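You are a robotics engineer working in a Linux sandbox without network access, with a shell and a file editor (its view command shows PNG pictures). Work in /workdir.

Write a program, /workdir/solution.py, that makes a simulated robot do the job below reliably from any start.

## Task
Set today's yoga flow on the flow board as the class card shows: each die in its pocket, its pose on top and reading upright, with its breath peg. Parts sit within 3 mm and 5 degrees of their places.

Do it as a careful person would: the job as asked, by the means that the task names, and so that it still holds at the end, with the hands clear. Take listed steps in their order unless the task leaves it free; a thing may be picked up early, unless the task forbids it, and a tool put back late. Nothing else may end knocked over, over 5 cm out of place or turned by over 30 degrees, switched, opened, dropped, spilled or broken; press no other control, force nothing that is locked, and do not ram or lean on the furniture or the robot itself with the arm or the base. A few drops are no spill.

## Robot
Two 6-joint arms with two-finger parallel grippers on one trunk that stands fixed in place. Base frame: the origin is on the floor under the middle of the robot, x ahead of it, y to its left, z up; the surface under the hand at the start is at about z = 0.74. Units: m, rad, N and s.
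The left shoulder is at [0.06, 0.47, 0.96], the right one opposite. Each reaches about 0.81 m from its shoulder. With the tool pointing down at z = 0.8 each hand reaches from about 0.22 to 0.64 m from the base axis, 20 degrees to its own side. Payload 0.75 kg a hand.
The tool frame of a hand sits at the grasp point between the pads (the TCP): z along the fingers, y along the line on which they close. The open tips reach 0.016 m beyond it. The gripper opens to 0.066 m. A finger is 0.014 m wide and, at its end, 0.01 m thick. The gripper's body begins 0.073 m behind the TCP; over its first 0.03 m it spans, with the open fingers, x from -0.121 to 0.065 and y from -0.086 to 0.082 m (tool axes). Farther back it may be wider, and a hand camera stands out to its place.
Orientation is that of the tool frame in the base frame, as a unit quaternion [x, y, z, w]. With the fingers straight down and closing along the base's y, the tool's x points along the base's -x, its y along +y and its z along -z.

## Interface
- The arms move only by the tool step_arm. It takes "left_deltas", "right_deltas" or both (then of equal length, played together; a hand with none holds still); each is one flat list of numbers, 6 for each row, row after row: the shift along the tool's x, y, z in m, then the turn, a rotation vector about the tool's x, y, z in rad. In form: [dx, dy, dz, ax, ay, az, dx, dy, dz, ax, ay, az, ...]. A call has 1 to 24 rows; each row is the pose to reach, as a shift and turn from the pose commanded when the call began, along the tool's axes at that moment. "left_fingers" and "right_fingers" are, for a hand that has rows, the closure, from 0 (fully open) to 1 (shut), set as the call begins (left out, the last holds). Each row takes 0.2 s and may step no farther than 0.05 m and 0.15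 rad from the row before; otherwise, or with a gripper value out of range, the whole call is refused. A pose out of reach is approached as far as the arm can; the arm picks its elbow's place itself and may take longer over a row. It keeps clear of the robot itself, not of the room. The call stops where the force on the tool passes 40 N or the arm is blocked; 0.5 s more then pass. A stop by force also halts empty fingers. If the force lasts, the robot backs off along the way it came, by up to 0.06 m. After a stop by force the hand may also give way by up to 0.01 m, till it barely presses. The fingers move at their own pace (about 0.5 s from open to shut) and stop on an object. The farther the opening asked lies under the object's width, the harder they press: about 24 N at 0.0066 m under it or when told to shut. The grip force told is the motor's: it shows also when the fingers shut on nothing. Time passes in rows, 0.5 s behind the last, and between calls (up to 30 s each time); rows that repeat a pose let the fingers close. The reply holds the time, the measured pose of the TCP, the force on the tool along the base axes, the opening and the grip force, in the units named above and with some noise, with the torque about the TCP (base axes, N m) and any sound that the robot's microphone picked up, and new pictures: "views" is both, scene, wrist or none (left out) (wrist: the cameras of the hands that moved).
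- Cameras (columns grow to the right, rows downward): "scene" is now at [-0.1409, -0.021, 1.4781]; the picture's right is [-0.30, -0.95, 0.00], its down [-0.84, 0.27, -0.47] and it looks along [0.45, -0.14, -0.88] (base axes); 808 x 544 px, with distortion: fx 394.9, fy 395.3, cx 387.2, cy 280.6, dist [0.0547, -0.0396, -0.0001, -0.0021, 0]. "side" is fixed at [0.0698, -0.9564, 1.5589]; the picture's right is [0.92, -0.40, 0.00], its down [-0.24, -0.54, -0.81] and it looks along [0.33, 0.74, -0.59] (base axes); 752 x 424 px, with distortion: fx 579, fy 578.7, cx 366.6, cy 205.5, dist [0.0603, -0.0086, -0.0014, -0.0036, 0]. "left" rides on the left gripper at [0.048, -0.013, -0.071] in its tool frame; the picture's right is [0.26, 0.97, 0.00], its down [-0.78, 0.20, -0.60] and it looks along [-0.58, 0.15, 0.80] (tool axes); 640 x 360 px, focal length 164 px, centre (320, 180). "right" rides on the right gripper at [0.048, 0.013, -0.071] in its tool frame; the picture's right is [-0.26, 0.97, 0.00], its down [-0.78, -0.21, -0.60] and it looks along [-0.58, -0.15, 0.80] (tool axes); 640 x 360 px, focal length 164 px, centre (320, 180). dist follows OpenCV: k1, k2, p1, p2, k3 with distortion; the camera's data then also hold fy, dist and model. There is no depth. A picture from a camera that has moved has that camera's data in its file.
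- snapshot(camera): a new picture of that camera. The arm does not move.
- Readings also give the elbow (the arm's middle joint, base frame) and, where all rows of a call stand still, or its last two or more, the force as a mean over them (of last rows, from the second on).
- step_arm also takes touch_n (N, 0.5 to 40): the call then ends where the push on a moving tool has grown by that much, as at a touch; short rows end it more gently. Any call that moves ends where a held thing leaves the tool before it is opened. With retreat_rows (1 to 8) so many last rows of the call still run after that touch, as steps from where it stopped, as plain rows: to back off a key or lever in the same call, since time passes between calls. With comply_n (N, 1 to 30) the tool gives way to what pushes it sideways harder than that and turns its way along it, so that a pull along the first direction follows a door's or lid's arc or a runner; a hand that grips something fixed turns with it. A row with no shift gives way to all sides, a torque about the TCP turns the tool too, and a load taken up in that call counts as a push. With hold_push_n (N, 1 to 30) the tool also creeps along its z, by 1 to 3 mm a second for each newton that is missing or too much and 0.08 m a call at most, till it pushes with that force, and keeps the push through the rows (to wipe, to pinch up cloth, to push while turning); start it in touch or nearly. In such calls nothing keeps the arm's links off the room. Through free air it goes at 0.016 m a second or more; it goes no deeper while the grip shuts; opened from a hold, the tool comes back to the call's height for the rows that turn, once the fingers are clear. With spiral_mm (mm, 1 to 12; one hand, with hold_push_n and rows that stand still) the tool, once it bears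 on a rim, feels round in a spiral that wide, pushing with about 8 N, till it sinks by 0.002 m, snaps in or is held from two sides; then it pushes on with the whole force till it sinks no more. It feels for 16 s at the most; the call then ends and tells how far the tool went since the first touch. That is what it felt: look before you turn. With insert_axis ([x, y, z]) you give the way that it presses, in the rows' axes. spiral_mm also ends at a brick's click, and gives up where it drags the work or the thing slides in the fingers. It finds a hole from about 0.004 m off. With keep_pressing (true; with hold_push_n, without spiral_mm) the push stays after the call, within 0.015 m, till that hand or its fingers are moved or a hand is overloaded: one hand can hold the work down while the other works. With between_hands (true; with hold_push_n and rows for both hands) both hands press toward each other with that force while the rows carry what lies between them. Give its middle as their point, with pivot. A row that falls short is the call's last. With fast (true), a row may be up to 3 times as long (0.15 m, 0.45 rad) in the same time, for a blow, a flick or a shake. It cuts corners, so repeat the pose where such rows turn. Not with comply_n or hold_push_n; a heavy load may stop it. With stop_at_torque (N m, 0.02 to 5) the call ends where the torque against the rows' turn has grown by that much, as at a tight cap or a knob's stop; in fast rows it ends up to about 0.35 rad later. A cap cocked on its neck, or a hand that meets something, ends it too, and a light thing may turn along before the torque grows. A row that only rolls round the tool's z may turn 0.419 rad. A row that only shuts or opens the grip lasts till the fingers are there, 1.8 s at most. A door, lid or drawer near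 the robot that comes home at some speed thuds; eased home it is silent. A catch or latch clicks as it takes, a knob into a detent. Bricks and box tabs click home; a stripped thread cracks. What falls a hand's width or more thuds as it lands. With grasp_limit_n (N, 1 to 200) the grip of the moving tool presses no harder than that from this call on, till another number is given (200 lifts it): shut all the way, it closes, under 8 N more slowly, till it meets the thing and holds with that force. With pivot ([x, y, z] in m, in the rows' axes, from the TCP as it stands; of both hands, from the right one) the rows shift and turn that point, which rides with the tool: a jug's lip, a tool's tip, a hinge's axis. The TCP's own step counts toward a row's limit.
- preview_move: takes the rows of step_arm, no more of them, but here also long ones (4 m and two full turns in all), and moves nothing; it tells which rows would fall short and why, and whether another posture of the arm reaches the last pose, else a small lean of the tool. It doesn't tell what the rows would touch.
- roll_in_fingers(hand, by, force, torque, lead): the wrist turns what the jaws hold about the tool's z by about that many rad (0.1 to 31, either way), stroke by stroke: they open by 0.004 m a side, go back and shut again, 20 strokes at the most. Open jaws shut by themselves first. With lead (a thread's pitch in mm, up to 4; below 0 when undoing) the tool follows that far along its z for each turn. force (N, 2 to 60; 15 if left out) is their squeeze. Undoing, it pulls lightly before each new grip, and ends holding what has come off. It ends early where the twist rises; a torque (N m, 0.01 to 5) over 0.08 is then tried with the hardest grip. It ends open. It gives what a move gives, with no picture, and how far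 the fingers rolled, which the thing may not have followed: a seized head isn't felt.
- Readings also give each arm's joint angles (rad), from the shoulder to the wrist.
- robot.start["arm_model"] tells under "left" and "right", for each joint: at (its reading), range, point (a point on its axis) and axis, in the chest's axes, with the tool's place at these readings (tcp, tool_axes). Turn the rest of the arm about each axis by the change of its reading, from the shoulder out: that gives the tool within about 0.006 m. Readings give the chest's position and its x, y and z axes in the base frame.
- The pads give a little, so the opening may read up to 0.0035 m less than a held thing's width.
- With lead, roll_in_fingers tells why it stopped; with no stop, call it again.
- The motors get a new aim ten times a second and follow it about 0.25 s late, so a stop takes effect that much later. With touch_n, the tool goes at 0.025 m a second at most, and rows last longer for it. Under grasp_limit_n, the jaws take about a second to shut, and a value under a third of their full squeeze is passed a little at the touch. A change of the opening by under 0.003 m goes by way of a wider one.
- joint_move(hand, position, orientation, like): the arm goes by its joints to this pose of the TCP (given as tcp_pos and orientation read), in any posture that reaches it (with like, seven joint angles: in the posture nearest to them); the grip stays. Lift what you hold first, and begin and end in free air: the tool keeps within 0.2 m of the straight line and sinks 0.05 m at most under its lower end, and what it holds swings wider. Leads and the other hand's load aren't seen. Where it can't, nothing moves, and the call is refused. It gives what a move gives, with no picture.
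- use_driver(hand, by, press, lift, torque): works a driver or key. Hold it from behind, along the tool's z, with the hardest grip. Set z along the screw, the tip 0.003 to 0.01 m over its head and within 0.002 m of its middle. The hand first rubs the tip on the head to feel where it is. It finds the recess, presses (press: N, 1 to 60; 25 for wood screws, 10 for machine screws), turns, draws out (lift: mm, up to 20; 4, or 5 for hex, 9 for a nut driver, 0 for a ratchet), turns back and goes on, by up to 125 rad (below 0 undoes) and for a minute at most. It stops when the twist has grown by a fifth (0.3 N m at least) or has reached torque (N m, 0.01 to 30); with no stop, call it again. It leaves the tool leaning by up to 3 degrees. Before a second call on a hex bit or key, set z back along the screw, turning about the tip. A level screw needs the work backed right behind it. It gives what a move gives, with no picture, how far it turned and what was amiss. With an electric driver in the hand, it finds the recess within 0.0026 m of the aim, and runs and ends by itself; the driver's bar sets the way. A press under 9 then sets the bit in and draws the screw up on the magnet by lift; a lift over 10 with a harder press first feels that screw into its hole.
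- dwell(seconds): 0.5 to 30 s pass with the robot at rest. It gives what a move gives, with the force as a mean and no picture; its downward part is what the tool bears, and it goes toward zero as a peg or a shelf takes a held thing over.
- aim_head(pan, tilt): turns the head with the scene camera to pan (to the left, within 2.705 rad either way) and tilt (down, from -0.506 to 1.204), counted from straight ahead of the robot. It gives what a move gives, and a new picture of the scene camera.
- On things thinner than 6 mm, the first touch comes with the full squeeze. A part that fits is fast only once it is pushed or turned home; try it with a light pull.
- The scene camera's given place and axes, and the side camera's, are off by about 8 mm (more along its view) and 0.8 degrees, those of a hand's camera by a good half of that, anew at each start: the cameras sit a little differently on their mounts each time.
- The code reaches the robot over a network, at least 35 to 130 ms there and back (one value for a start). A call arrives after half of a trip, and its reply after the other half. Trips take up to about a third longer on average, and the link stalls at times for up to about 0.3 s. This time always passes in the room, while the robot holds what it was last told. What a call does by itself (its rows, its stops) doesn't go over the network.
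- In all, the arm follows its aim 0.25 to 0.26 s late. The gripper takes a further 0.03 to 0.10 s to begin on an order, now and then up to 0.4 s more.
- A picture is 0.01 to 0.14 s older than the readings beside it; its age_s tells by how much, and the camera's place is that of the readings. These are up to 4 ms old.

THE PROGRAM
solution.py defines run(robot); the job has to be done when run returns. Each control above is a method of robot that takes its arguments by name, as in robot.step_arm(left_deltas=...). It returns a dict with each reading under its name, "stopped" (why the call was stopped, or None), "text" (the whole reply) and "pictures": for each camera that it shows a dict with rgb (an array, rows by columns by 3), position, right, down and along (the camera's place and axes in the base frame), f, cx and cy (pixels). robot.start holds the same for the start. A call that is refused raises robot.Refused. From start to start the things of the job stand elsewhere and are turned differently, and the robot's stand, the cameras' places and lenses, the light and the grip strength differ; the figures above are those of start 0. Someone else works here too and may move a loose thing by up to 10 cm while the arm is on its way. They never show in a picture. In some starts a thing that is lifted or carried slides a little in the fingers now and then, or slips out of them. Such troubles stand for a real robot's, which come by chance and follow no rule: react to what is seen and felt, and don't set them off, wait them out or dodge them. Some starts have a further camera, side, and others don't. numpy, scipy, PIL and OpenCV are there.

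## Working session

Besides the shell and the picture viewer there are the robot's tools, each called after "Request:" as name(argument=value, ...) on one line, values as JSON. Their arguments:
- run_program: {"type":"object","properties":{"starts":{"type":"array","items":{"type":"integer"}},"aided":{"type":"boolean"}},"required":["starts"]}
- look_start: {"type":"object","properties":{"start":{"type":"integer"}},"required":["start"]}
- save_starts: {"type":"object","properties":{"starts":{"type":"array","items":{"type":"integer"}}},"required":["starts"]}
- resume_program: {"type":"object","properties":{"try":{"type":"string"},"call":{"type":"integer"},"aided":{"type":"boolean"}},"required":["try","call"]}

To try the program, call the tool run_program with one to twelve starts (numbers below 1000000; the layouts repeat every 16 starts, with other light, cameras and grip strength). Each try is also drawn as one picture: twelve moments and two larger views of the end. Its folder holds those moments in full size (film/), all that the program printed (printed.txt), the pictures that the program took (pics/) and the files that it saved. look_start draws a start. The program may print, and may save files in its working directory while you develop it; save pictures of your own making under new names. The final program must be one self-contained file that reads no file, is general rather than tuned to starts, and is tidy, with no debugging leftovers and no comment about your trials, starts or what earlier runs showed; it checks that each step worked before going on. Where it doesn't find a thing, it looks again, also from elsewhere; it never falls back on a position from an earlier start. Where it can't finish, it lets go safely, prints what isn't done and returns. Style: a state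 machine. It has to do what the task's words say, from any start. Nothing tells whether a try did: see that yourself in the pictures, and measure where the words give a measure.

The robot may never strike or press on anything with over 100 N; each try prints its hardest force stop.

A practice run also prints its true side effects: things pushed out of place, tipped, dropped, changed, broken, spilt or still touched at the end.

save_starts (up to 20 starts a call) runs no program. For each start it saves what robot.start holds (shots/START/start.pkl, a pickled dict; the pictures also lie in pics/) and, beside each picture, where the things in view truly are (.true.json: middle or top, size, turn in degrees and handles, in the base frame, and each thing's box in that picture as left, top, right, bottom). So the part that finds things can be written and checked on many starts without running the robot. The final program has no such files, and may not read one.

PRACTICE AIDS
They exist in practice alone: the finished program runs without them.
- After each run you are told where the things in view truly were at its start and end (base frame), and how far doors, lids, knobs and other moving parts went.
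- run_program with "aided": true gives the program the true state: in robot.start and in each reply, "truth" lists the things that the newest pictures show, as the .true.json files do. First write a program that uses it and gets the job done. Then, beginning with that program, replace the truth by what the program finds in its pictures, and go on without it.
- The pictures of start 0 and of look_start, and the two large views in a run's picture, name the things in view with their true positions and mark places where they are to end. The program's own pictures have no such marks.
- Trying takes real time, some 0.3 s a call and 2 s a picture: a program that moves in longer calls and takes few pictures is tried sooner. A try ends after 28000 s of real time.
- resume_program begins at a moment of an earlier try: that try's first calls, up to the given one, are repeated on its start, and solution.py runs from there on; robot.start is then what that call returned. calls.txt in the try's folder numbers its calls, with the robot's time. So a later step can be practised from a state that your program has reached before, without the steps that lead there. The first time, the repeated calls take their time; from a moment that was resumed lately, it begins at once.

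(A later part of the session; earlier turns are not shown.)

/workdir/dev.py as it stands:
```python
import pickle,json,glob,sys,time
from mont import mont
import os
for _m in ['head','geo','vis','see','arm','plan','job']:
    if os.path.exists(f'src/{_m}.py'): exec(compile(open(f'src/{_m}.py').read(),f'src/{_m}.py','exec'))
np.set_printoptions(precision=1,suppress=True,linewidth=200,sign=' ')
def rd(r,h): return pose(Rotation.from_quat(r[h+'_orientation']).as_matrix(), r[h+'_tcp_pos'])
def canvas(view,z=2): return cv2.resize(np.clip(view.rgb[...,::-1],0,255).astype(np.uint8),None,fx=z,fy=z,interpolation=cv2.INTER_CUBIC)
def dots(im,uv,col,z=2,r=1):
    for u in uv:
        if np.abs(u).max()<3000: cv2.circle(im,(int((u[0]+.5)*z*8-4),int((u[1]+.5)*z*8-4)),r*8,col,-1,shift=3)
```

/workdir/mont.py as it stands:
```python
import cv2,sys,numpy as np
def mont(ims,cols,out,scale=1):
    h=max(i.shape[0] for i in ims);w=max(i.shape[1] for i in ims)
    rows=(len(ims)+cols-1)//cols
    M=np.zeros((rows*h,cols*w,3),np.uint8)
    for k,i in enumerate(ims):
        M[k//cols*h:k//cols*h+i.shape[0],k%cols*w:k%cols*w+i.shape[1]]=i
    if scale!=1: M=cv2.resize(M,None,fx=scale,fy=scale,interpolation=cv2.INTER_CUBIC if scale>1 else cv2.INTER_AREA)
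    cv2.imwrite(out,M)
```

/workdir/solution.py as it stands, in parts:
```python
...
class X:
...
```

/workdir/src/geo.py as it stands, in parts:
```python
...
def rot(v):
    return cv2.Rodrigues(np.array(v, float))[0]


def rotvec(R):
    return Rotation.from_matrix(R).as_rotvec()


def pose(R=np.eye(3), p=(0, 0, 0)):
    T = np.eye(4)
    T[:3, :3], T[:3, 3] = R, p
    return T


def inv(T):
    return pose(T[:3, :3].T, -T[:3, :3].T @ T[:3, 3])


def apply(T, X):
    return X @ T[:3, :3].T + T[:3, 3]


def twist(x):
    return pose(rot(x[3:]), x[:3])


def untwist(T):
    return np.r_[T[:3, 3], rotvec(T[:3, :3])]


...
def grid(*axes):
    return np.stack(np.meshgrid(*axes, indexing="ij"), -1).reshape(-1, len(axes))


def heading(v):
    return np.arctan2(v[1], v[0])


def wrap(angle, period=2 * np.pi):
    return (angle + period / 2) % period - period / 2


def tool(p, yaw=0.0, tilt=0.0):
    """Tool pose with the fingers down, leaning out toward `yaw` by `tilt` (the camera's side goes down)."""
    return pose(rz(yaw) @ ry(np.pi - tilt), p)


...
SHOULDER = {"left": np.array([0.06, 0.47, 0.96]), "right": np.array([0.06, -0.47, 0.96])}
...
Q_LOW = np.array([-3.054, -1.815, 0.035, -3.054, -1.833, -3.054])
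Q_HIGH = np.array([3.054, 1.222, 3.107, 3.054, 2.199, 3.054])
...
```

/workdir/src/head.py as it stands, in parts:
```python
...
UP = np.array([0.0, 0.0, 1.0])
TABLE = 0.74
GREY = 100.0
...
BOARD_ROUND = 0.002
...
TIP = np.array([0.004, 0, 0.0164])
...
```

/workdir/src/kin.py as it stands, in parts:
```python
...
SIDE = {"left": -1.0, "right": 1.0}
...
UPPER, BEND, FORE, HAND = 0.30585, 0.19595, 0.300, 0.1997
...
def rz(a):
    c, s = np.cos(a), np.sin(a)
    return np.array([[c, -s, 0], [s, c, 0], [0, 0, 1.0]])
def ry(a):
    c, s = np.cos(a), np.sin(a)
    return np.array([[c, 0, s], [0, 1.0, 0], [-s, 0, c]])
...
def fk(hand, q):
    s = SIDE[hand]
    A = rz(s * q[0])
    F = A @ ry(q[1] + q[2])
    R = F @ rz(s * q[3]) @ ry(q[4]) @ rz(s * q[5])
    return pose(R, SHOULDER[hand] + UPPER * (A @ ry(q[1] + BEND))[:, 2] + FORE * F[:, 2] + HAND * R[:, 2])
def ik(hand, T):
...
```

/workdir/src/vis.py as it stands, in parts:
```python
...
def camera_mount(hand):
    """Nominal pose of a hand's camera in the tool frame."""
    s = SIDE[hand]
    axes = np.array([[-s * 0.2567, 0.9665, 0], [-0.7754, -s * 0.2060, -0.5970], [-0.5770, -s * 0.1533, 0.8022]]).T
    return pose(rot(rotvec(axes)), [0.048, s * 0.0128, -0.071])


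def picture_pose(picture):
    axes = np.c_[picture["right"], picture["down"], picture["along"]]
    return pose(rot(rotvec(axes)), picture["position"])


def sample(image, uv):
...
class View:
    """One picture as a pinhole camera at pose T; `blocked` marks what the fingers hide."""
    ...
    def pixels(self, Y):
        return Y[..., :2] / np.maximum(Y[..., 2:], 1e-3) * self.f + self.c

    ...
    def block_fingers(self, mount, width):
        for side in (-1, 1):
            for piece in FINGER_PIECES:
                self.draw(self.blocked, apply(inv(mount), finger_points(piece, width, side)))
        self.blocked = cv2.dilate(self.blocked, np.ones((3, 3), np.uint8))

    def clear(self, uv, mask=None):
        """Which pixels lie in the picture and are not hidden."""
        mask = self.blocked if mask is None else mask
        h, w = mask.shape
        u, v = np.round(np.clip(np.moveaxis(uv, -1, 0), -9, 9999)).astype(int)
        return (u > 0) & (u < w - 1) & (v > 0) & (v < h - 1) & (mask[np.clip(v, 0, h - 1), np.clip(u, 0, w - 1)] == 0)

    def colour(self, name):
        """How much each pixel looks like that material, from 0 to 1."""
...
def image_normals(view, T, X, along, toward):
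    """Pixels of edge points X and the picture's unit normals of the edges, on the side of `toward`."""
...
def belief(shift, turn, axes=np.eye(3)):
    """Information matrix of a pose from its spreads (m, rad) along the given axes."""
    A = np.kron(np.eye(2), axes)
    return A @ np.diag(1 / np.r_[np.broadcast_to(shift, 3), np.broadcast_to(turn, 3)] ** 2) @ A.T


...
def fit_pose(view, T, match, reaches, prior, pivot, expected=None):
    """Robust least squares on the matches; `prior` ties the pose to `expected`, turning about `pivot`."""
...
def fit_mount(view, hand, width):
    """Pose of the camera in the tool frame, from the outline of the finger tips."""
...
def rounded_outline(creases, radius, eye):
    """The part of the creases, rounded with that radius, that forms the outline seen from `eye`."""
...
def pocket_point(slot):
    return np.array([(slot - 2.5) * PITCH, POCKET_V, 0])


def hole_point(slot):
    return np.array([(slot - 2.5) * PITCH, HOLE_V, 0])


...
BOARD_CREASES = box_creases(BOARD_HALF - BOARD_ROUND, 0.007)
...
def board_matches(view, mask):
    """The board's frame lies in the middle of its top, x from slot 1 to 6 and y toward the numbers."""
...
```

```bash
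cd /workdir; cat > t13.py <<'E'
from dev import *
np.set_printoptions(precision=2)
def axes(h,q):
    s=SIDE[h]; A=rz(s*q[0]); F=A@ry(q[1]+q[2]); G=F@rz(s*q[3]); R=G@ry(q[4])@rz(s*q[5])
    return np.array([s*UP,A[:,1],A[:,1],s*F[:,2],G[:,1],s*R[:,2]]),(A@ry(q[1]+BEND))[:,2],F[:,2],R
rows=[]
for st in (0,2,5):
    L=pickle.load(open(f'runs/004_start{st}/log.pkl','rb'))
    for h in SIDE:
        for t,c,r in L[1:]:
            if isinstance(t,tuple) and t[1]==h:
                q=ik(h,rd(r,h)); qc=ik(h,c[h]); ax,U,F,R=axes(h,q)
                m=lambda v: np.cross(v,UP)@ax.T
                rows.append((st,h,(qc-q)*1e3,t[2],m(U),m(F),m(R[:,2]),m(R[:,0])))
E=np.array([r[2] for r in rows]); S=np.array([r[3] for r in rows]); M=np.array([r[4:] for r in rows])
for j in range(6):
    use={0:[],1:[0,1,2],2:[1,2],3:[2,3],4:[2,3],5:[3]}[j]
    A=np.c_[M[:,use,j],S[:,j]]; x=np.linalg.lstsq(A,E[:,j],rcond=None)[0]; sag=M[:,use,j]@x[:-1]
    A2=np.c_[A,S[:,j]*np.abs(sag),np.ones(len(A))]; x2=np.linalg.lstsq(A2,E[:,j],rcond=None)[0]; res=E[:,j]-A2@x2
    print(j,x,(E[:,j]-A@x).std(),'|',x2,res.std(),'per arm fric',[round((res*S[:,j])[[r[0]==st and r[1]==h for r in rows]].mean(),1) for st in (0,2,5) for h in SIDE])
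E
python3 t13.py
```

```text
0 [ 4.6] 1.5337328237970294 | [ 4.6   0.    0.08] 1.5337328237970294 per arm fric [np.float64(0.1), np.float64(-0.2), np.float64(-0.8), np.float64(-0.3), np.float64(0.8), np.float64(0.4)]
1 [ 14.97  11.04   2.58  12.93] 3.739644079760098 | [17.25  1.43  2.22  2.95  0.47 -7.46] 3.1437807767117913 per arm fric [np.float64(-0.7), np.float64(0.7), np.float64(-0.3), np.float64(-0.5), np.float64(0.2), np.float64(0.5)]
2 [ 10.81   1.4    6.1 ] 5.625923455570648 | [12.15  1.47 17.33 -1.08  1.3 ] 5.567687019350562 per arm fric [np.float64(-0.7), np.float64(1.0), np.float64(0.4), np.float64(-2.4), np.float64(0.5), np.float64(1.2)]
3 [ 7.57 -0.49  2.82] 3.306086344853037 | [ 7.51 -0.51  2.61  0.11  0.06] 3.3025613785341292 per arm fric [np.float64(0.2), np.float64(-0.0), np.float64(-0.0), np.float64(0.3), np.float64(0.2), np.float64(-0.7)]
4 [ 6.1   0.67  1.36] 4.498830719985759 | [ 6.25  0.17  0.77  0.6   0.38] 4.470528690599004 per arm fric [np.float64(0.4), np.float64(0.5), np.float64(-0.2), np.float64(-0.9), np.float64(0.6), np.float64(-0.4)]
5 [-11.09   4.82] 4.090958329763498 | [-9.18  4.11  3.31  0.2 ] 4.060492791593779 per arm fric [np.float64(-0.1), np.float64(0.8), np.float64(-0.0), np.float64(-0.2), np.float64(-1.0), np.float64(0.5)]
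```

```bash
cd /workdir; cat >> t13.py <<'E'
from scipy.optimize import least_squares
print()
for j in range(6):
    use={0:[],1:[0,1,2],2:[1,2],3:[2,3],4:[2,3],5:[3]}[j]
    f=lambda x: M[:,use,j]@x[2:]+S[:,j]*(x[0]+(x[1] if j else 0)*np.abs(M[:,use,j]@x[2:]))-E[:,j]
    x=least_squares(f,np.ones(len(use)+2),loss='cauchy').x; r=f(x)
    print(j,x,np.percentile(r,[2,10,25,50,75,90,98]))
E
python3 t13.py | tail -6
```

```text
0 [ 4.57  1.  ] [-3.21 -1.97 -1.08 -0.05  0.84  1.95  3.01]
1 [  3.62   0.42  17.3    9.83   3.23] [-7.87 -4.63 -2.51 -0.2   1.59  2.66  5.19]
2 [19.65 -1.42 10.29  0.84] [-9.37 -5.42 -3.16  0.12  3.72  7.03 13.07]
3 [ 3.02  0.14  5.79 -0.66] [-7.24 -4.08 -1.94 -0.32  1.93  3.89  7.2 ]
4 [ 0.45  0.61  4.31 -0.74] [-9.68 -6.64 -3.51 -0.4   2.49  4.84  7.6 ]
5 [ 5.92 -2.19 -8.15] [-7.69 -4.92 -2.47 -0.29  2.11  4.17  8.67]
```

```bash
cd /workdir; cat >> t13.py <<'E'
print()
np.set_printoptions(precision=1)
for k in range(0,44*2,2):
    print(rows[k][:2],'mid',(E[k]+E[k+1])/2,'half',(E[k]-E[k+1])/2*S[k],S[k])
E
python3 t13.py | tail -44 | head -26
```

```text
(0, 'left') mid [ -1.2 -26.9 -12.7   0.1  -2.5  -2. ] half [  4.9  15.2   4.9   2.8   1.4   4.4] [ 1  1 -1  1  1  1]
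(0, 'left') mid [ -0.7 -25.4  -6.   -2.1  -4.2  -3.1] half [ 4.  13.5  6.   3.  -0.4  9.4] [ 1 -1  1  1 -1 -1]
(0, 'left') mid [  0.9 -24.9  -9.    6.4  -0.9  -1.1] half [  3.1  11.8   0.4   6.7   7.1   1.4] [ 1  1 -1  1 -1  1]
(0, 'left') mid [  1.5 -27.4  -5.2  -3.1  -3.2   1.3] half [ 4.3 15.4  5.3  1.8 -0.6  5.2] [ 1 -1 -1 -1  1  1]
(0, 'left') mid [ -1.8 -18.5 -12.1   6.5   4.4  -4.5] half [  3.4  12.7   7.9   4.4   2.6   3.6] [ 1 -1  1  1  1  1]
(0, 'left') mid [  1.5 -20.5 -12.1  -2.   -3.1   6.2] half [ 4.3 10.8  3.1 -2.5 -0.6 -0.7] [ 1 -1  1  1 -1 -1]
(0, 'left') mid [ -0.1 -25.5  -9.3  -3.7   0.    1.7] half [  4.3  11.    0.7   2.8   8.    4.8] [-1 -1  1  1  1 -1]
(0, 'left') mid [  0.9 -22.9  -7.1  -4.9  -2.8   3.8] half [  4.6  13.5   9.6   0.6   2.5   4.5] [ 1 -1  1  1 -1  1]
(0, 'left') mid [  1.5 -21.3  -7.   -7.7  -7.8   9.6] half [  5.2  13.1   8.2   3.2   3.8   1.4] [ 1  1 -1 -1  1  1]
(0, 'left') mid [  1.5 -23.4  -7.5   1.   -5.8   2.3] half [ 6.4 13.8 10.1  6.6 -1.4  6.3] [ 1  1 -1 -1 -1  1]
(0, 'left') mid [  0.1 -22.2  -8.4  -0.7   1.1   2.2] half [ 4.9 12.6  5.9  1.6 -1.2  5.6] [ 1 -1 -1  1  1 -1]
(0, 'left') mid [ -0.7 -24.8  -7.4   6.8  -1.7  -3.8] half [  3.5  13.    4.5   1.2   3.3   1.1] [-1  1 -1  1 -1 -1]
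(0, 'left') mid [  0.1 -20.3 -10.9  -2.    0.9   0.3] half [ 3.9 10.3 10.7  5.3 -0.5  0.5] [-1 -1 -1 -1 -1 -1]
(0, 'left') mid [  0.7 -23.9  -9.1   2.4  -3.4   1.7] half [  3.9  17.3   3.1   6.    1.5   2.8] [ 1 -1 -1  1  1  1]
(0, 'left') mid [  0.6 -11.8 -10.3  -0.1   0.5  -0.9] half [ 6.2  7.2  7.8  3.8 -0.3  7.4] [-1  1  1  1  1 -1]
(0, 'left') mid [ -1.1 -15.   -9.1  -4.4  -0.4  -1.1] half [ 6.7 10.5  5.5  2.  -1.4  8.4] [ 1  1  1  1 -1  1]
(0, 'left') mid [  0.4 -18.1  -8.4   0.5  -0.8  -1.2] half [ 6.   8.1  4.   2.5 -0.7  7.3] [-1 -1  1  1 -1 -1]
(0, 'left') mid [ -2.3 -12.2  -9.2   3.4   3.1  -1.6] half [ 5.9  5.5  5.3  2.6  3.5  4.9] [ 1  1 -1 -1 -1 -1]
(0, 'left') mid [ -0.9 -25.5 -11.4  -0.6  -2.3   0.7] half [ 4.  12.3  0.2  4.3 -2.2  5.6] [-1 -1  1 -1 -1  1]
(0, 'left') mid [ -0.5 -25.7  -6.4   0.6  -1.    0.6] half [  4.6  12.2   4.9   3.3   3.    7.3] [-1 -1  1  1  1 -1]
(0, 'left') mid [  0.1 -21.1 -13.8  -0.4   6.2  -1.3] half [  4.2  17.3   8.5   2.4   6.7   4.4] [-1 -1  1  1 -1 -1]
(0, 'left') mid [  0.1 -19.5  -9.8  -3.   -1.8  -2.9] half [  5.1  13.4   3.6   0.6   4.7   8. ] [-1  1  1 -1  1 -1]
(0, 'right') mid [ -0.8 -24.5 -10.3   2.2   0.7  -0.4] half [ 5.2 22.2 -7.5  1.1  9.5  3.8] [ 1  1  1 -1  1 -1]
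(0, 'right') mid [ -1.1 -22.6  -9.4   4.3  -1.6  -2.7] half [ 3.6 14.2  9.2 -1.6  3.8  1.5] [-1 -1  1  1 -1 -1]
(0, 'right') mid [  0.8 -24.3 -10.3   0.5   1.3   1.6] half [ 4.2 11.1 10.5  3.5 -4.1  4.5] [-1  1  1 -1  1 -1]
(0, 'right') mid [  0.6 -24.4  -6.8  -2.8  -0.4   1.9] half [ 5.6 16.8  3.4  6.3 -2.3  5.7] [ 1  1  1 -1 -1  1]
```

```bash
cd /workdir; cat > t14.py <<'E'
from dev import *
from scipy.optimize import least_squares
def axes(h,q):
    s=SIDE[h]; A=rz(s*q[0]); F=A@ry(q[1]+q[2]); G=F@rz(s*q[3]); R=G@ry(q[4])@rz(s*q[5])
    return np.array([s*UP,A[:,1],A[:,1],s*F[:,2],G[:,1],s*R[:,2]]),(A@ry(q[1]+BEND))[:,2],F[:,2],R
rows=[]
for st in (0,2,5):
    L=pickle.load(open(f'runs/004_start{st}/log.pkl','rb'))
    for h in SIDE:
        for t,c,r in L[1:]:
            if isinstance(t,tuple) and t[1]==h:
                q=np.delete(r[h+'_joint angles'],2); qc=ik(h,c[h]); ax,U,F,R=axes(h,q)
                m=lambda v: np.cross(v,UP)@ax.T
                rows.append((st,h,(qc-q)*1e3,t[2],m(U),m(F),m(R[:,2]),m(R[:,0]),qc,rd(r,h),(q-ik(h,rd(r,h)))*1e3))
E=np.array([r[2] for r in rows]); S=np.array([r[3] for r in rows]); M=np.array([r[4:8] for r in rows]); P=np.zeros_like(E)
print('joint reading - ik',np.array([r[10] for r in rows]).std(0),np.array([r[10] for r in rows]).mean(0))
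for j in range(6):
    use={0:[],1:[0,1,2],2:[1,2],3:[2,3],4:[2,3],5:[3]}[j]
    f=lambda x: M[:,use,j]@x[2:]+S[:,j]*(x[0]+(x[1] if j==1 else 0)*np.abs(M[:,use,j]@x[2:]))-E[:,j]
    x=least_squares(f,np.ones(len(use)+2),loss='cauchy').x; r=f(x); P[:,j]=r+E[:,j]
    print(j,x,np.percentile(r,[2,10,25,50,75,90,98]))
D=[]
for r,p in zip(rows,P):
    T=fk(r[1],r[8]-p*1e-3); A=rz(SIDE[r[1]]*r[8][0]); D.append(np.r_[A.T@(T[:3,3]-r[9][:3,3]),A.T@rotvec(T[:3,:3]@r[9][:3,:3].T)]*1e3)
print(np.array(D).std(0)); print(np.corrcoef((P-E).T).round(2)*10)
E
python3 t14.py
```

```text
joint reading - ik [ 0.7  1.1  2.   1.7  1.8  1.7] [-0.   0.2 -0.7 -0.   1.  -0.8]
0 [ 4.6  1. ] [-3.5 -2.1 -1.3 -0.1  1.   2.1  3.2]
1 [  3.    0.5  15.7  10.8   2.6] [-6.  -3.6 -1.9 -0.   1.8  3.2  5.8]
2 [       6.5 -3703190.4        9.5        2.9] [-10.1  -5.8  -3.1  -0.1   3.3   5.9  12.7]
3 [     3.  -25718.8      8.4     -1.3] [-6.2 -3.6 -1.8  0.   1.8  3.4  6.2]
4 [    1.6 97916.3     6.1    -1.4] [-8.7 -5.6 -2.6 -0.   2.5  5.1  7.6]
5 [  5.6   1.  -22.5] [-8.2 -5.3 -2.9 -0.8  1.   2.8  7. ]
[ 0.7  0.6  1.1  2.3  3.6  2.6]
[[10.  -0.9  0.8 -4.9 -0.8  5. ]
 [-0.9 10.  -7.5 -0.2  7.1  0.4]
 [ 0.8 -7.5 10.   0.1 -7.9 -0.4]
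 [-4.9 -0.2  0.1 10.   0.4 -6.7]
 [-0.8  7.1 -7.9  0.4 10.  -0.4]
 [ 5.   0.4 -0.4 -6.7 -0.4 10. ]]
```

```bash
cd /workdir; cat > src/arm.py <<'E'


# ---------------------------------------------------------------- one arm

def motor_lead(hand, q):
    """How far each motor's aim must lead its joint: the sag under the arm's weight, and the play from friction."""
    s = SIDE[hand]
    A = rz(s * q[0])
    F = A @ ry(q[1] + q[2])
    G = F @ rz(s * q[3])
    R = G @ ry(q[4])
    axes = np.array([s * UP, A[:, 1], A[:, 1], s * F[:, 2], G[:, 1], s * R[:, 2]])
    levers = axes @ np.cross([(A @ ry(q[1] + BEND))[:, 2], F[:, 2], R[:, 2]], UP).T
    sag = (levers * SAG).sum(1)
    return sag, PLAY + PLAY_BY_LOAD * np.abs(sag)


def between(A, B, t):
    return pose(A[:3, :3] @ rot(t * rotvec(A[:3, :3].T @ B[:3, :3])), (1 - t) * A[:3, 3] + t * B[:3, 3])


def gap(A, B):
    """Distance and angle between two poses."""
    return np.linalg.norm(A[:3, 3] - B[:3, 3]), np.linalg.norm(rotvec(A[:3, :3].T @ B[:3, :3]))


def moved(T, shift):
    return pose(p=shift) @ T


class Arm:
    """An arm's readings and command, with a learnt model of where its tool and camera truly are."""

    def __init__(self, robot, hand):
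        self.robot, self.hand = robot, hand
        self.offsets, self.doubt = np.zeros(15), np.diag(OFFSET_SPREAD ** 2)
        self.mount, self.gain = camera_mount(hand), np.ones(3)
        self.sense = np.zeros(6)
        self.note(robot.start)
        self.aim = self.q + motor_lead(hand, self.q)[0]

    def note(self, reply):
        h = self.hand
        q = ik(h, pose(Rotation.from_quat(reply[h + "_orientation"]).as_matrix(), reply[h + "_tcp_pos"]))
        self.q = np.delete(reply[h + "_joint angles"], 2) if q is None else q
        self.width, self.stopped = reply[h + "_width"], reply.get("stopped")
        self.reply = reply

    def placed(self, q, offsets=None):
        x = self.offsets if offsets is None else offsets
        return moved(fk(self.hand, q + x[:6]) @ twist(x[9:]), x[6:9])

    def joints(self, T):
        x = self.offsets
        q = ik(self.hand, moved(T, -x[6:9]) @ inv(twist(x[9:])))
        return None if q is None else q - x[:6]

    @property
    def T(self):
        return self.placed(self.q)

    def swing(self, T):
        """A long move through free air, by the joints."""
        q = self.joints(T)
        sag, play = motor_lead(self.hand, q)
        sense = np.sign(q - self.q)
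        aim = q + sag + play * sense
        goal = fk(self.hand, aim)
        self.note(self.robot.joint_move(hand=self.hand, position=goal[:3, 3].tolist(), like=np.insert(aim, 2, 0).tolist(),
                                        orientation=Rotation.from_matrix(goal[:3, :3]).as_quat().tolist()))
        self.aim, self.sense = aim, sense

    def send(self, aims, opening=None, **options):
        """Plays these motor aims as rows."""
        for first in range(0, len(aims), 24):
            part, origin = aims[first:first + 24], inv(fk(self.hand, self.aim))
            order = {self.hand + "_deltas": np.concatenate([untwist(origin @ fk(self.hand, a)) for a in part]).tolist()}
            if opening is not None:
                order[self.hand + "_fingers"] = float(np.clip(1 - opening / FULL_OPENING, 0, 1))
            self.note(self.robot.step_arm(views="none", **order, **options))
            self.aim = part[-1]
            if self.stopped:
                return

    def glide(self, *goals, step=0.025, **options):
        """Moves the tool along straight lines, each motor leading its joint by its sag and play."""
        T, last, aims = self.T, self.q, []
        lead = self.aim - self.q - motor_lead(self.hand, self.q)[0]
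        for goal in goals:
            distance, angle = gap(T, goal)
            count = int(max(distance / step, angle / (3.6 * step))) + 1
            for k in range(count):
                q = self.joints(between(T, goal, (k + 1) / count))
                sag, play = motor_lead(self.hand, q)
                moving = np.abs(q - last) > 0.0007
                self.sense = np.where(moving, np.sign(q - last), self.sense)
                lead = np.where(moving, play * self.sense, np.clip(lead, -play, play))
                last = np.where(moving, q, last)
                aims.append(last + sag + lead)
            T = goal
        self.send(aims, **options)

    def trim(self, goal):
        """One small correction toward the goal, from the lead that each joint is seen to need."""
        miss = self.joints(goal) - self.q
        sag, play = motor_lead(self.hand, self.q)
        moving = np.abs(miss) * LEVER > 0.00015
        turning = moving & (np.sign(miss) != self.sense)
        self.sense = np.where(moving, np.sign(miss), self.sense)
        aim = np.where(turning, self.q + sag + 0.8 * play * self.sense, self.aim) + miss * moving
        self.send([aim, aim])

    def settle(self, goal, within=0.0006, tries=4):
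        for _ in range(tries):
            if gap(self.T @ pose(p=TIP), goal @ pose(p=TIP))[0] < within:
                return
            self.trim(goal)

    def fingers(self, opening, rows=4, **options):
        self.send([self.aim] * rows, opening, **options)

    def look(self):
        picture = self.robot.snapshot(camera=self.hand)["pictures"][self.hand]
        q = ik(self.hand, picture_pose(picture) @ inv(camera_mount(self.hand)))
        self.q = self.q if q is None else q
        view = View(picture, self.T @ self.mount, self.gain)
        view.block_fingers(self.mount, self.width)
        return view

    def camera_spread(self, pivot):
        """Slopes of a seen pose by the offsets, and the covariance that is to be expected of it."""
        centre = pose(p=pivot)
        here = self.T @ self.mount @ centre
        J = np.array([untwist(inv(self.placed(self.q, self.offsets + 1e-5 * e) @ self.mount @ centre) @ here)
                      for e in np.eye(15)]).T / 1e-5
        return J, J @ self.doubt @ J.T + np.diag(SCATTER ** 2)

    def learn(self, thing, fit, pivot):
        """Kalman update of the offsets from a picture of a thing whose pose is known."""
        centre = pose(p=pivot)
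        before = self.offsets
        for _ in range(2):
            miss = untwist(inv(centre) @ fit.T @ inv(thing) @ self.T @ self.mount @ centre)
            J, spread = self.camera_spread(pivot)
            gain = self.doubt @ J.T @ np.linalg.inv(spread + 4 * np.linalg.inv(fit.information))
            self.offsets = before + gain @ (miss + J @ (self.offsets - before))
        self.doubt = self.doubt - gain @ J @ self.doubt + np.diag((0.01 * OFFSET_SPREAD) ** 2)
E
cat >> src/head.py <<'E'
FULL_OPENING = 0.066
SAG = np.array([[0, 0, 0], [15.7, 10.8, 2.6], [0, 9.5, 2.9], [0, 0, 8], [0, 0, 6], [0, 0, 0]]) * 1e-3
PLAY, PLAY_BY_LOAD = np.array([4.6, 3.0, 6.5, 3.0, 1.6, 5.0]) * 1e-3, np.array([0, 0.5, 0, 0, 0, 0])
LEVER = np.array([0.55, 0.55, 0.4, 0.2, 0.2, 0.05])
OFFSET_SPREAD = np.array([0.02, 0.02, 0.02, 0.04, 0.04, 0.04] + [0.008] * 3 + [0.004] * 3 + [0.02] * 3)
SCATTER = np.array([0.0006] * 3 + [0.003] * 3)
E
cat > exp/lab.py <<'E'


import pickle, time
np.set_printoptions(precision=1,suppress=True,linewidth=200,sign=' ')
LOG=[]; D=np.radians
class Spy:
    def __init__(s,r): s.r=r; s.start=r.start; s.Refused=r.Refused; s.tag=''; s.truth={}; s.t=0; s.keep(r.start)
    def keep(s,r):
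        s.t=r.get('t',s.t)
        if r.get('truth'): s.things=r['truth']
    def __getattr__(s,n):
        def f(**k):
            r=getattr(s.r,n)(**k); s.keep(r); LOG.append((s.tag,n,k,dict(r))); return r
        return f
def thing(robot,name,near=None):
    c=[t for t in robot.things if t['name'].startswith(name)]
    if near is not None: c.sort(key=lambda t:np.linalg.norm(np.array(t['centre'][:2])-near[:2]))
    return c[0]
def show(robot,name,near=None):
    robot.snapshot(camera='scene')
    try: t=thing(robot,name,near); print('   truth',name,t['centre'],t['yaw'],t['tilt'],t['foot_top_z'])
    except IndexError: print('   truth',name,'not seen')
def shaken(view,T,pivot,mask,span):
    eye=inv(T)[:3,3]; X,al,out=rounded_outline(BOARD_CREASES,BOARD_ROUND,eye); uv,n,ok=image_normals(view,T,X,al,out)
    W=cv2.GaussianBlur(view.colour('wood'),(0,0),2); best=[]
    C=pose(p=pivot)
    for w in grid(*[np.linspace(-span,span,7)]*3):
        Tk=C@pose(rot(w))@inv(C)@T; u=view.pixels(apply(Tk,X[ok])); c=view.clear(u,mask)
        best.append((((sample(W,u-5*n[ok])-sample(W,u+5*n[ok]))*c).sum(),Tk))
    best.sort(key=lambda b:-b[0]); return [b[1] for b in best[:5]]
def prepare(robot,h):
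    a=Arm(robot,h); v=View(robot.start['pictures'][h],None); a.mount,sup=fit_mount(v,h,.066)
    px=v.rgb[:150].reshape(-1,3); ch=px/px.sum(1,keepdims=True); g=px[(np.abs(ch-1/3).max(1)<.07)&(px.mean(1)>50)]; a.gain=GREY/np.median(g,0)
    return a
def boardlook(a,B,wide=False,learn=True):
    v=a.look(); T0=inv(v.T)@B; pv=inv(a.mount)[:3,3]; m=board_matches(v,v.blocked)
    f=max((fit_pose(v,T,m,(10,7,5,3,2,2),belief(.008,.08),pv,T0) for T in (shaken(v,T0,pv,v.blocked,.11) if wide else [T0])),key=lambda f:f.count)
    e=untwist(inv(a.T)@B@inv(f.T)@inv(a.mount)); LOG.append((a.robot.tag,'state',dict(T=a.T,mount=a.mount,gain=a.gain,B=B,fit=f.T,width=a.width,hand=a.hand),None))
    print('   board',e[:3]*1e3,np.degrees(e[3:]),'%.2f %d'%(f.support,f.count))
    if learn and f.support>.6: a.learn(B,f,pv)
    return B@inv(f.T)@inv(a.mount)
def plainlook(a):
    v=a.look(); LOG.append((a.robot.tag,'state',dict(T=a.T,mount=a.mount,gain=a.gain,width=a.width,hand=a.hand),None)); return v
def okq(q): return q is not None and (q<Q_HIGH-.06).all() and (q>Q_LOW+.06).all() and q[2]>.35 and q[4]>.25
def park(a): a.swing(tool([0.28,-SIDE[a.hand]*0.45,1.05]))
def calibrate(a,B,n=5):
    rng=np.random.default_rng(1); k=0
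    while k<n:
        p=apply(B,np.array([rng.uniform(-.15,.15),rng.uniform(-.12,-.02),rng.uniform(.09,.15)]))
        T=tool(p,heading(p-SHOULDER[a.hand])*.5+rng.uniform(-.9,.9),D(rng.uniform(-10,40)))
        if not okq(a.joints(T)): continue
        a.swing(T); boardlook(a,B,k<2); k+=1
def report(a,G,tag):
    T=a.T; print(tag,'t',a.reply['t'],(T[:3,3]-G[:3,3])*1e3,np.degrees(rotvec(T[:3,:3]@G[:3,:3].T)),'F',a.reply[a.hand+'_force'],'w',a.width,a.reply[a.hand+'_gripper_force'],a.stopped)
def boardpose(robot):
    b=thing(robot,'flow board'); return pose(rz(D(b['yaw'])),b['centre'][:2]+[.766])
def run(robot):
    robot=Spy(robot)
    try: main(robot)
    finally: pickle.dump(LOG,open('log.pkl','wb'))
E
cat > exp/e3.py <<'E'
def main(robot):
    B=boardpose(robot); die=thing(robot,'purple'); peg=thing(robot,'blue',np.array([.28,.08])); print(die,peg)
    L,R=prepare(robot,'left'),prepare(robot,'right'); park(L); park(R); robot.aim_head(pan=.1,tilt=.9)
    a=L; calibrate(a,B,6)
    def tip(p,yaw,tilt): return tool(p,yaw,tilt)@pose(p=-TIP+[0,0,.003])
    def go(G,tag,**k):
        robot.tag=tag; a.glide(G,**k); report(a,G,tag)
    def fine(G,n=3):
        for i in range(n): a.trim(G); report(a,G,'   trim')
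    def lastwords(): print('   TEXT',[l for l in a.reply['text'].split('\n') if not l.startswith(('left_','right_','chest','head','t:'))])
    yaw=wrap(D(die['yaw'])+.5,np.pi/2)-.5; c=np.array(die['centre'])
    G=tip(c+[0,0,.002],yaw,D(25)); a.swing(moved(G,[0,0,.09])); robot.tag='over die'; plainlook(a)
    go(moved(G,[0,0,.04]),'above'); fine(moved(G,[0,0,.04])); plainlook(a)
    go(G,'grasp'); fine(G,2); plainlook(a); a.fingers(0,5); report(a,G,'shut'); plainlook(a); show(robot,'purple')
    H=inv(a.T)@pose(rz(yaw),c)
    go(moved(G,[0,0,.07]),'lift'); plainlook(a); show(robot,'purple')
    for off in ([0,0],[.002,.001],[-.001,.003]):
        P=B@pose(rz(np.pi/2),pocket_point(1)+[0,0,.02])@inv(H); P=moved(P,off+[0])
        go(moved(P,[0,0,.03]),'hover'); boardlook(a,B); go(moved(P,[0,0,.004]),'low'); fine(moved(P,[0,0,.004]),2); boardlook(a,B); show(robot,'purple')
        for z in (0,-.003,-.006,-.012):
            go(moved(P,[0,0,z]),'down %g'%z,step=.003)
        boardlook(a,B,learn=False); show(robot,'purple')
        if off[0]:
            a.send([a.aim]*2,hold_push_n=8,spiral_mm=4,insert_axis=(fk(a.hand,a.aim)[:3,:3].T@-UP).tolist()); report(a,P,'spiral'); lastwords()
            boardlook(a,B,learn=False); show(robot,'purple')
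            a.aim=a.q+motor_lead(a.hand,a.q)[0]
        go(moved(P,[0,0,.03]),'up'); a.swing(moved(P,[0,0,.04])); show(robot,'purple')
    go(moved(P,[0,0,-.01]),'put',step=.005); a.fingers(.052); go(moved(P,[0,0,.08]),'up'); show(robot,'purple')
    c=np.array(peg['centre'][:2]+[.762]); G=tip(c,-.3,D(30)); a.swing(moved(G,[0,0,.09])); a.fingers(.036); robot.tag='over peg'; plainlook(a)
    go(moved(G,[0,0,.03]),'above'); plainlook(a); go(G,'grasp'); fine(G,2); plainlook(a); a.fingers(0,5); report(a,G,'shut'); plainlook(a); show(robot,'blue',c)
    H=inv(a.T)@pose(rz(-.3),[c[0],c[1],TABLE]); go(moved(G,[0,0,.07]),'lift'); plainlook(a); show(robot,'blue',c)
    for off in ([0,0],[.002,.001],[-.001,.003]):
        P=B@pose(rz(np.pi/2-.3),hole_point(0))@inv(H); P=moved(P,off+[0]); c=apply(B,hole_point(0))
        go(moved(P,[0,0,.03]),'hover'); boardlook(a,B); go(moved(P,[0,0,.004]),'low'); fine(moved(P,[0,0,.004]),2); boardlook(a,B); show(robot,'blue',c)
        for z in (0,-.003,-.006):
            go(moved(P,[0,0,z]),'down %g'%z,step=.003)
        boardlook(a,B,learn=False); show(robot,'blue',c)
        a.send([a.aim]*2,hold_push_n=8,spiral_mm=4,insert_axis=(fk(a.hand,a.aim)[:3,:3].T@-UP).tolist()); report(a,P,'spiral'); lastwords()
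        boardlook(a,B,learn=False); show(robot,'blue',c)
        a.aim=a.q+motor_lead(a.hand,a.q)[0]
        if off[0]<0: a.fingers(.036)
        go(moved(P,[0,0,.03]),'up'); a.swing(moved(P,[0,0,.04])); show(robot,'blue',c)
    park(a); show(robot,'flow')
E
cat > mk.sh <<'E'
#!/bin/bash
cat src/head.py src/geo.py src/vis.py $(ls src/see.py 2>/dev/null) src/arm.py exp/lab.py exp/$1.py > solution.py; python3 -m py_compile solution.py
E
chmod +x mk.sh; ./mk.sh e3
```

```text
(no output)
```

Request:
run_program(starts=[0], aided=true)

```text
start 0: the program ran to its end; ended at 197 s after 162 calls; force stops 0; side effects: none; picture: runs/005_start0/film.png
truly, at the start (base frame, m): flow board middle [0.526, 0.035, 0.753], turned -88.0 degrees; green pose die middle [0.322, -0.107, 0.76], turned -56.0 degrees; purple pose die middle [0.3, -0.007, 0.76], turned 141.0 degrees; red pose die middle [0.372, 0.05, 0.76], turned -172.0 degrees; yellow pose die middle [0.315, 0.203, 0.76], turned 59.0 degrees; teal pose die middle [0.396, 0.185, 0.76], turned -21.0 degrees; black pose die middle [0.406, -0.091, 0.76], turned -14.0 degrees; blue breath peg middle [0.282, 0.084, 0.755], turned 177.0 degrees; orange breath peg middle [0.496, -0.279, 0.755], turned 26.0 degrees; orange breath peg middle [0.425, 0.133, 0.755], turned -14.0 degrees; blue breath peg middle [0.592, -0.233, 0.755], turned 12.0 degrees; blue breath peg middle [0.42, -0.028, 0.755], turned -143.0 degrees; orange breath peg middle [0.298, -0.295, 0.755], turned 177.0 degrees; peg holder middle [0.345, -0.2, 0.75], turned -90.0 degrees
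truly, at the end (base frame, m): flow board middle [0.518, 0.041, 0.753], turned -86.0 degrees; green pose die middle [0.322, -0.107, 0.76], turned -56.0 degrees; purple pose die middle [0.328, -0.045, 0.76], turned 160.0 degrees; red pose die middle [0.372, 0.05, 0.76], turned -172.0 degrees; yellow pose die middle [0.315, 0.203, 0.76], turned 59.0 degrees; teal pose die middle [0.396, 0.185, 0.76], turned -21.0 degrees; black pose die middle [0.406, -0.091, 0.76], turned -14.0 degrees; blue breath peg middle [0.467, 0.208, 0.77], turned 176.0 degrees; orange breath peg middle [0.496, -0.279, 0.755], turned 26.0 degrees; orange breath peg middle [0.425, 0.133, 0.755], turned -14.0 degrees; blue breath peg middle [0.592, -0.233, 0.755], turned 12.0 degrees; blue breath peg middle [0.42, -0.028, 0.755], turned -143.0 degrees; orange breath peg middle [0.298, -0.295, 0.755], turned 177.0 degrees; white petal middle [0.38, 0.439, 0.784], turned -90.0 degrees; white petal middle [0.38, 0.495, 0.784], turned -90.0 degrees; white petal middle [0.38, 0.551, 0.784], turned -90.0 degrees
 0.8] 0.77 190
   truth blue [0.479, 0.205, 0.782] 177.0 2 [0.766, 0.797]
spiral t 164.3 [ -4.1  -0.6 -13.3] [-1.1 -2.2  0.1] F [-2.0, 1.2, 2.9] w 0.0166 24.1 stopped in row 2 (left hand): it sank and bears again, or is held from two sides; the commanded pose is now the measured one
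   TEXT ["left joints allow a turn about the tool's z of: [4.363, -1.745]", 'the left tool went since the first touch: [-0.0063, 0.0005, -0.0094]', 'stopped in row 2 (left hand): it sank and bears again, or is held from two sides; the commanded pose is now the measured one']
   board [-4.2  0.3  3.3] [ 0.5  0.1  0.8] 0.76 176
   truth blue [0.472, 0.205, 0.774] 177.0 12 [0.757, 0.791]
up t 165.5 [-0.8  0.7 -1.3] [-0. -0. -0.] F [0.0, 0.4, -0.8] w 0.0166 23.7 None
   truth blue [0.476, 0.206, 0.826] 178.0 14 [0.808, 0.843]
hover t 167.2 [ 0.9 -0.4  0.1] [ 0.2 -0.3 -0.1] F [0.6, -0.1, 1.1] w 0.0166 24.0 None
   board [-6.9 -1.6  4.7] [ 0.5 -0.1  1. ] 0.81 249
low t 168.3 [-0.2 -0.5 -0.2] [-0.   0.1  0.1] F [0.0, -0.1, 2.1] w 0.0166 24.2 None
   trim t 169.3 [ 0.2  0.6 -0.4] [ 0.1  0.   0.1] F [1.6, -1.7, -1.6] w 0.0166 24.2 None
   trim t 170.2 [-0.2  0.1 -0.9] [-0.3  0.1  0. ] F [3.3, -1.1, -1.3] w 0.0166 24.3 None
   board [-5.6 -0.8  4. ] [ 0.5  0.1  0.9] 0.80 214
   truth blue [0.471, 0.209, 0.79] 178.0 14 [0.772, 0.807]
down 0 t 171.5 [ 0.6  0.   0.1] [-0.2 -0.  -0.1] F [-0.8, 0.1, 0.9] w 0.0166 24.2 None
down -0.003 t 172.6 [-0.   0.1 -0.7] [-0.2 -0.1  0. ] F [0.3, -0.8, 1.6] w 0.0166 23.9 None
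down -0.006 t 173.3 [-0.5 -0.6  0. ] [ 0.1 -0.2  0.1] F [-1.5, 1.8, 1.2] w 0.0166 24.2 None
   board [-4.8 -0.2  3.3] [ 0.5  0.2  0.7] 0.75 178
   truth blue [0.47, 0.209, 0.78] 178.0 14 [0.763, 0.798]
spiral t 190.6 [ -3.2  -1.7 -16.5] [-0.7 -1.5 -1. ] F [-4.4, 3.0, 6.9] w 0.0166 24.2 stopped in row 2 (left hand): it sank and bears again, or is held from two sides; the commanded pose is now the measured one
   TEXT ["left joints allow a turn about the tool's z of: [4.189, -1.92]", 'the left tool went since the first touch: [-0.0033, 0.0009, -0.0049]', 'stopped in row 2 (left hand): it sank and bears again, or is held from two sides; the commanded pose is now the measured one']
   board [-4.4 -0.1  3.1] [ 0.6  0.3  0.7] 0.72 167
   truth blue [0.468, 0.208, 0.771] 176.0 6 [0.755, 0.788]
up t 193.5 [-2.1  0.8 -1.4] [-0.2  0.1 -0.2] F [-0.3, -0.1, -1.7] w 0.0357 0.2 None
   truth blue [0.467, 0.208, 0.77] 176.0 0 [0.755, 0.786]
   truth flow [0.518, 0.041, 0.753] -86.0 0 [0.74, 0.766]
```

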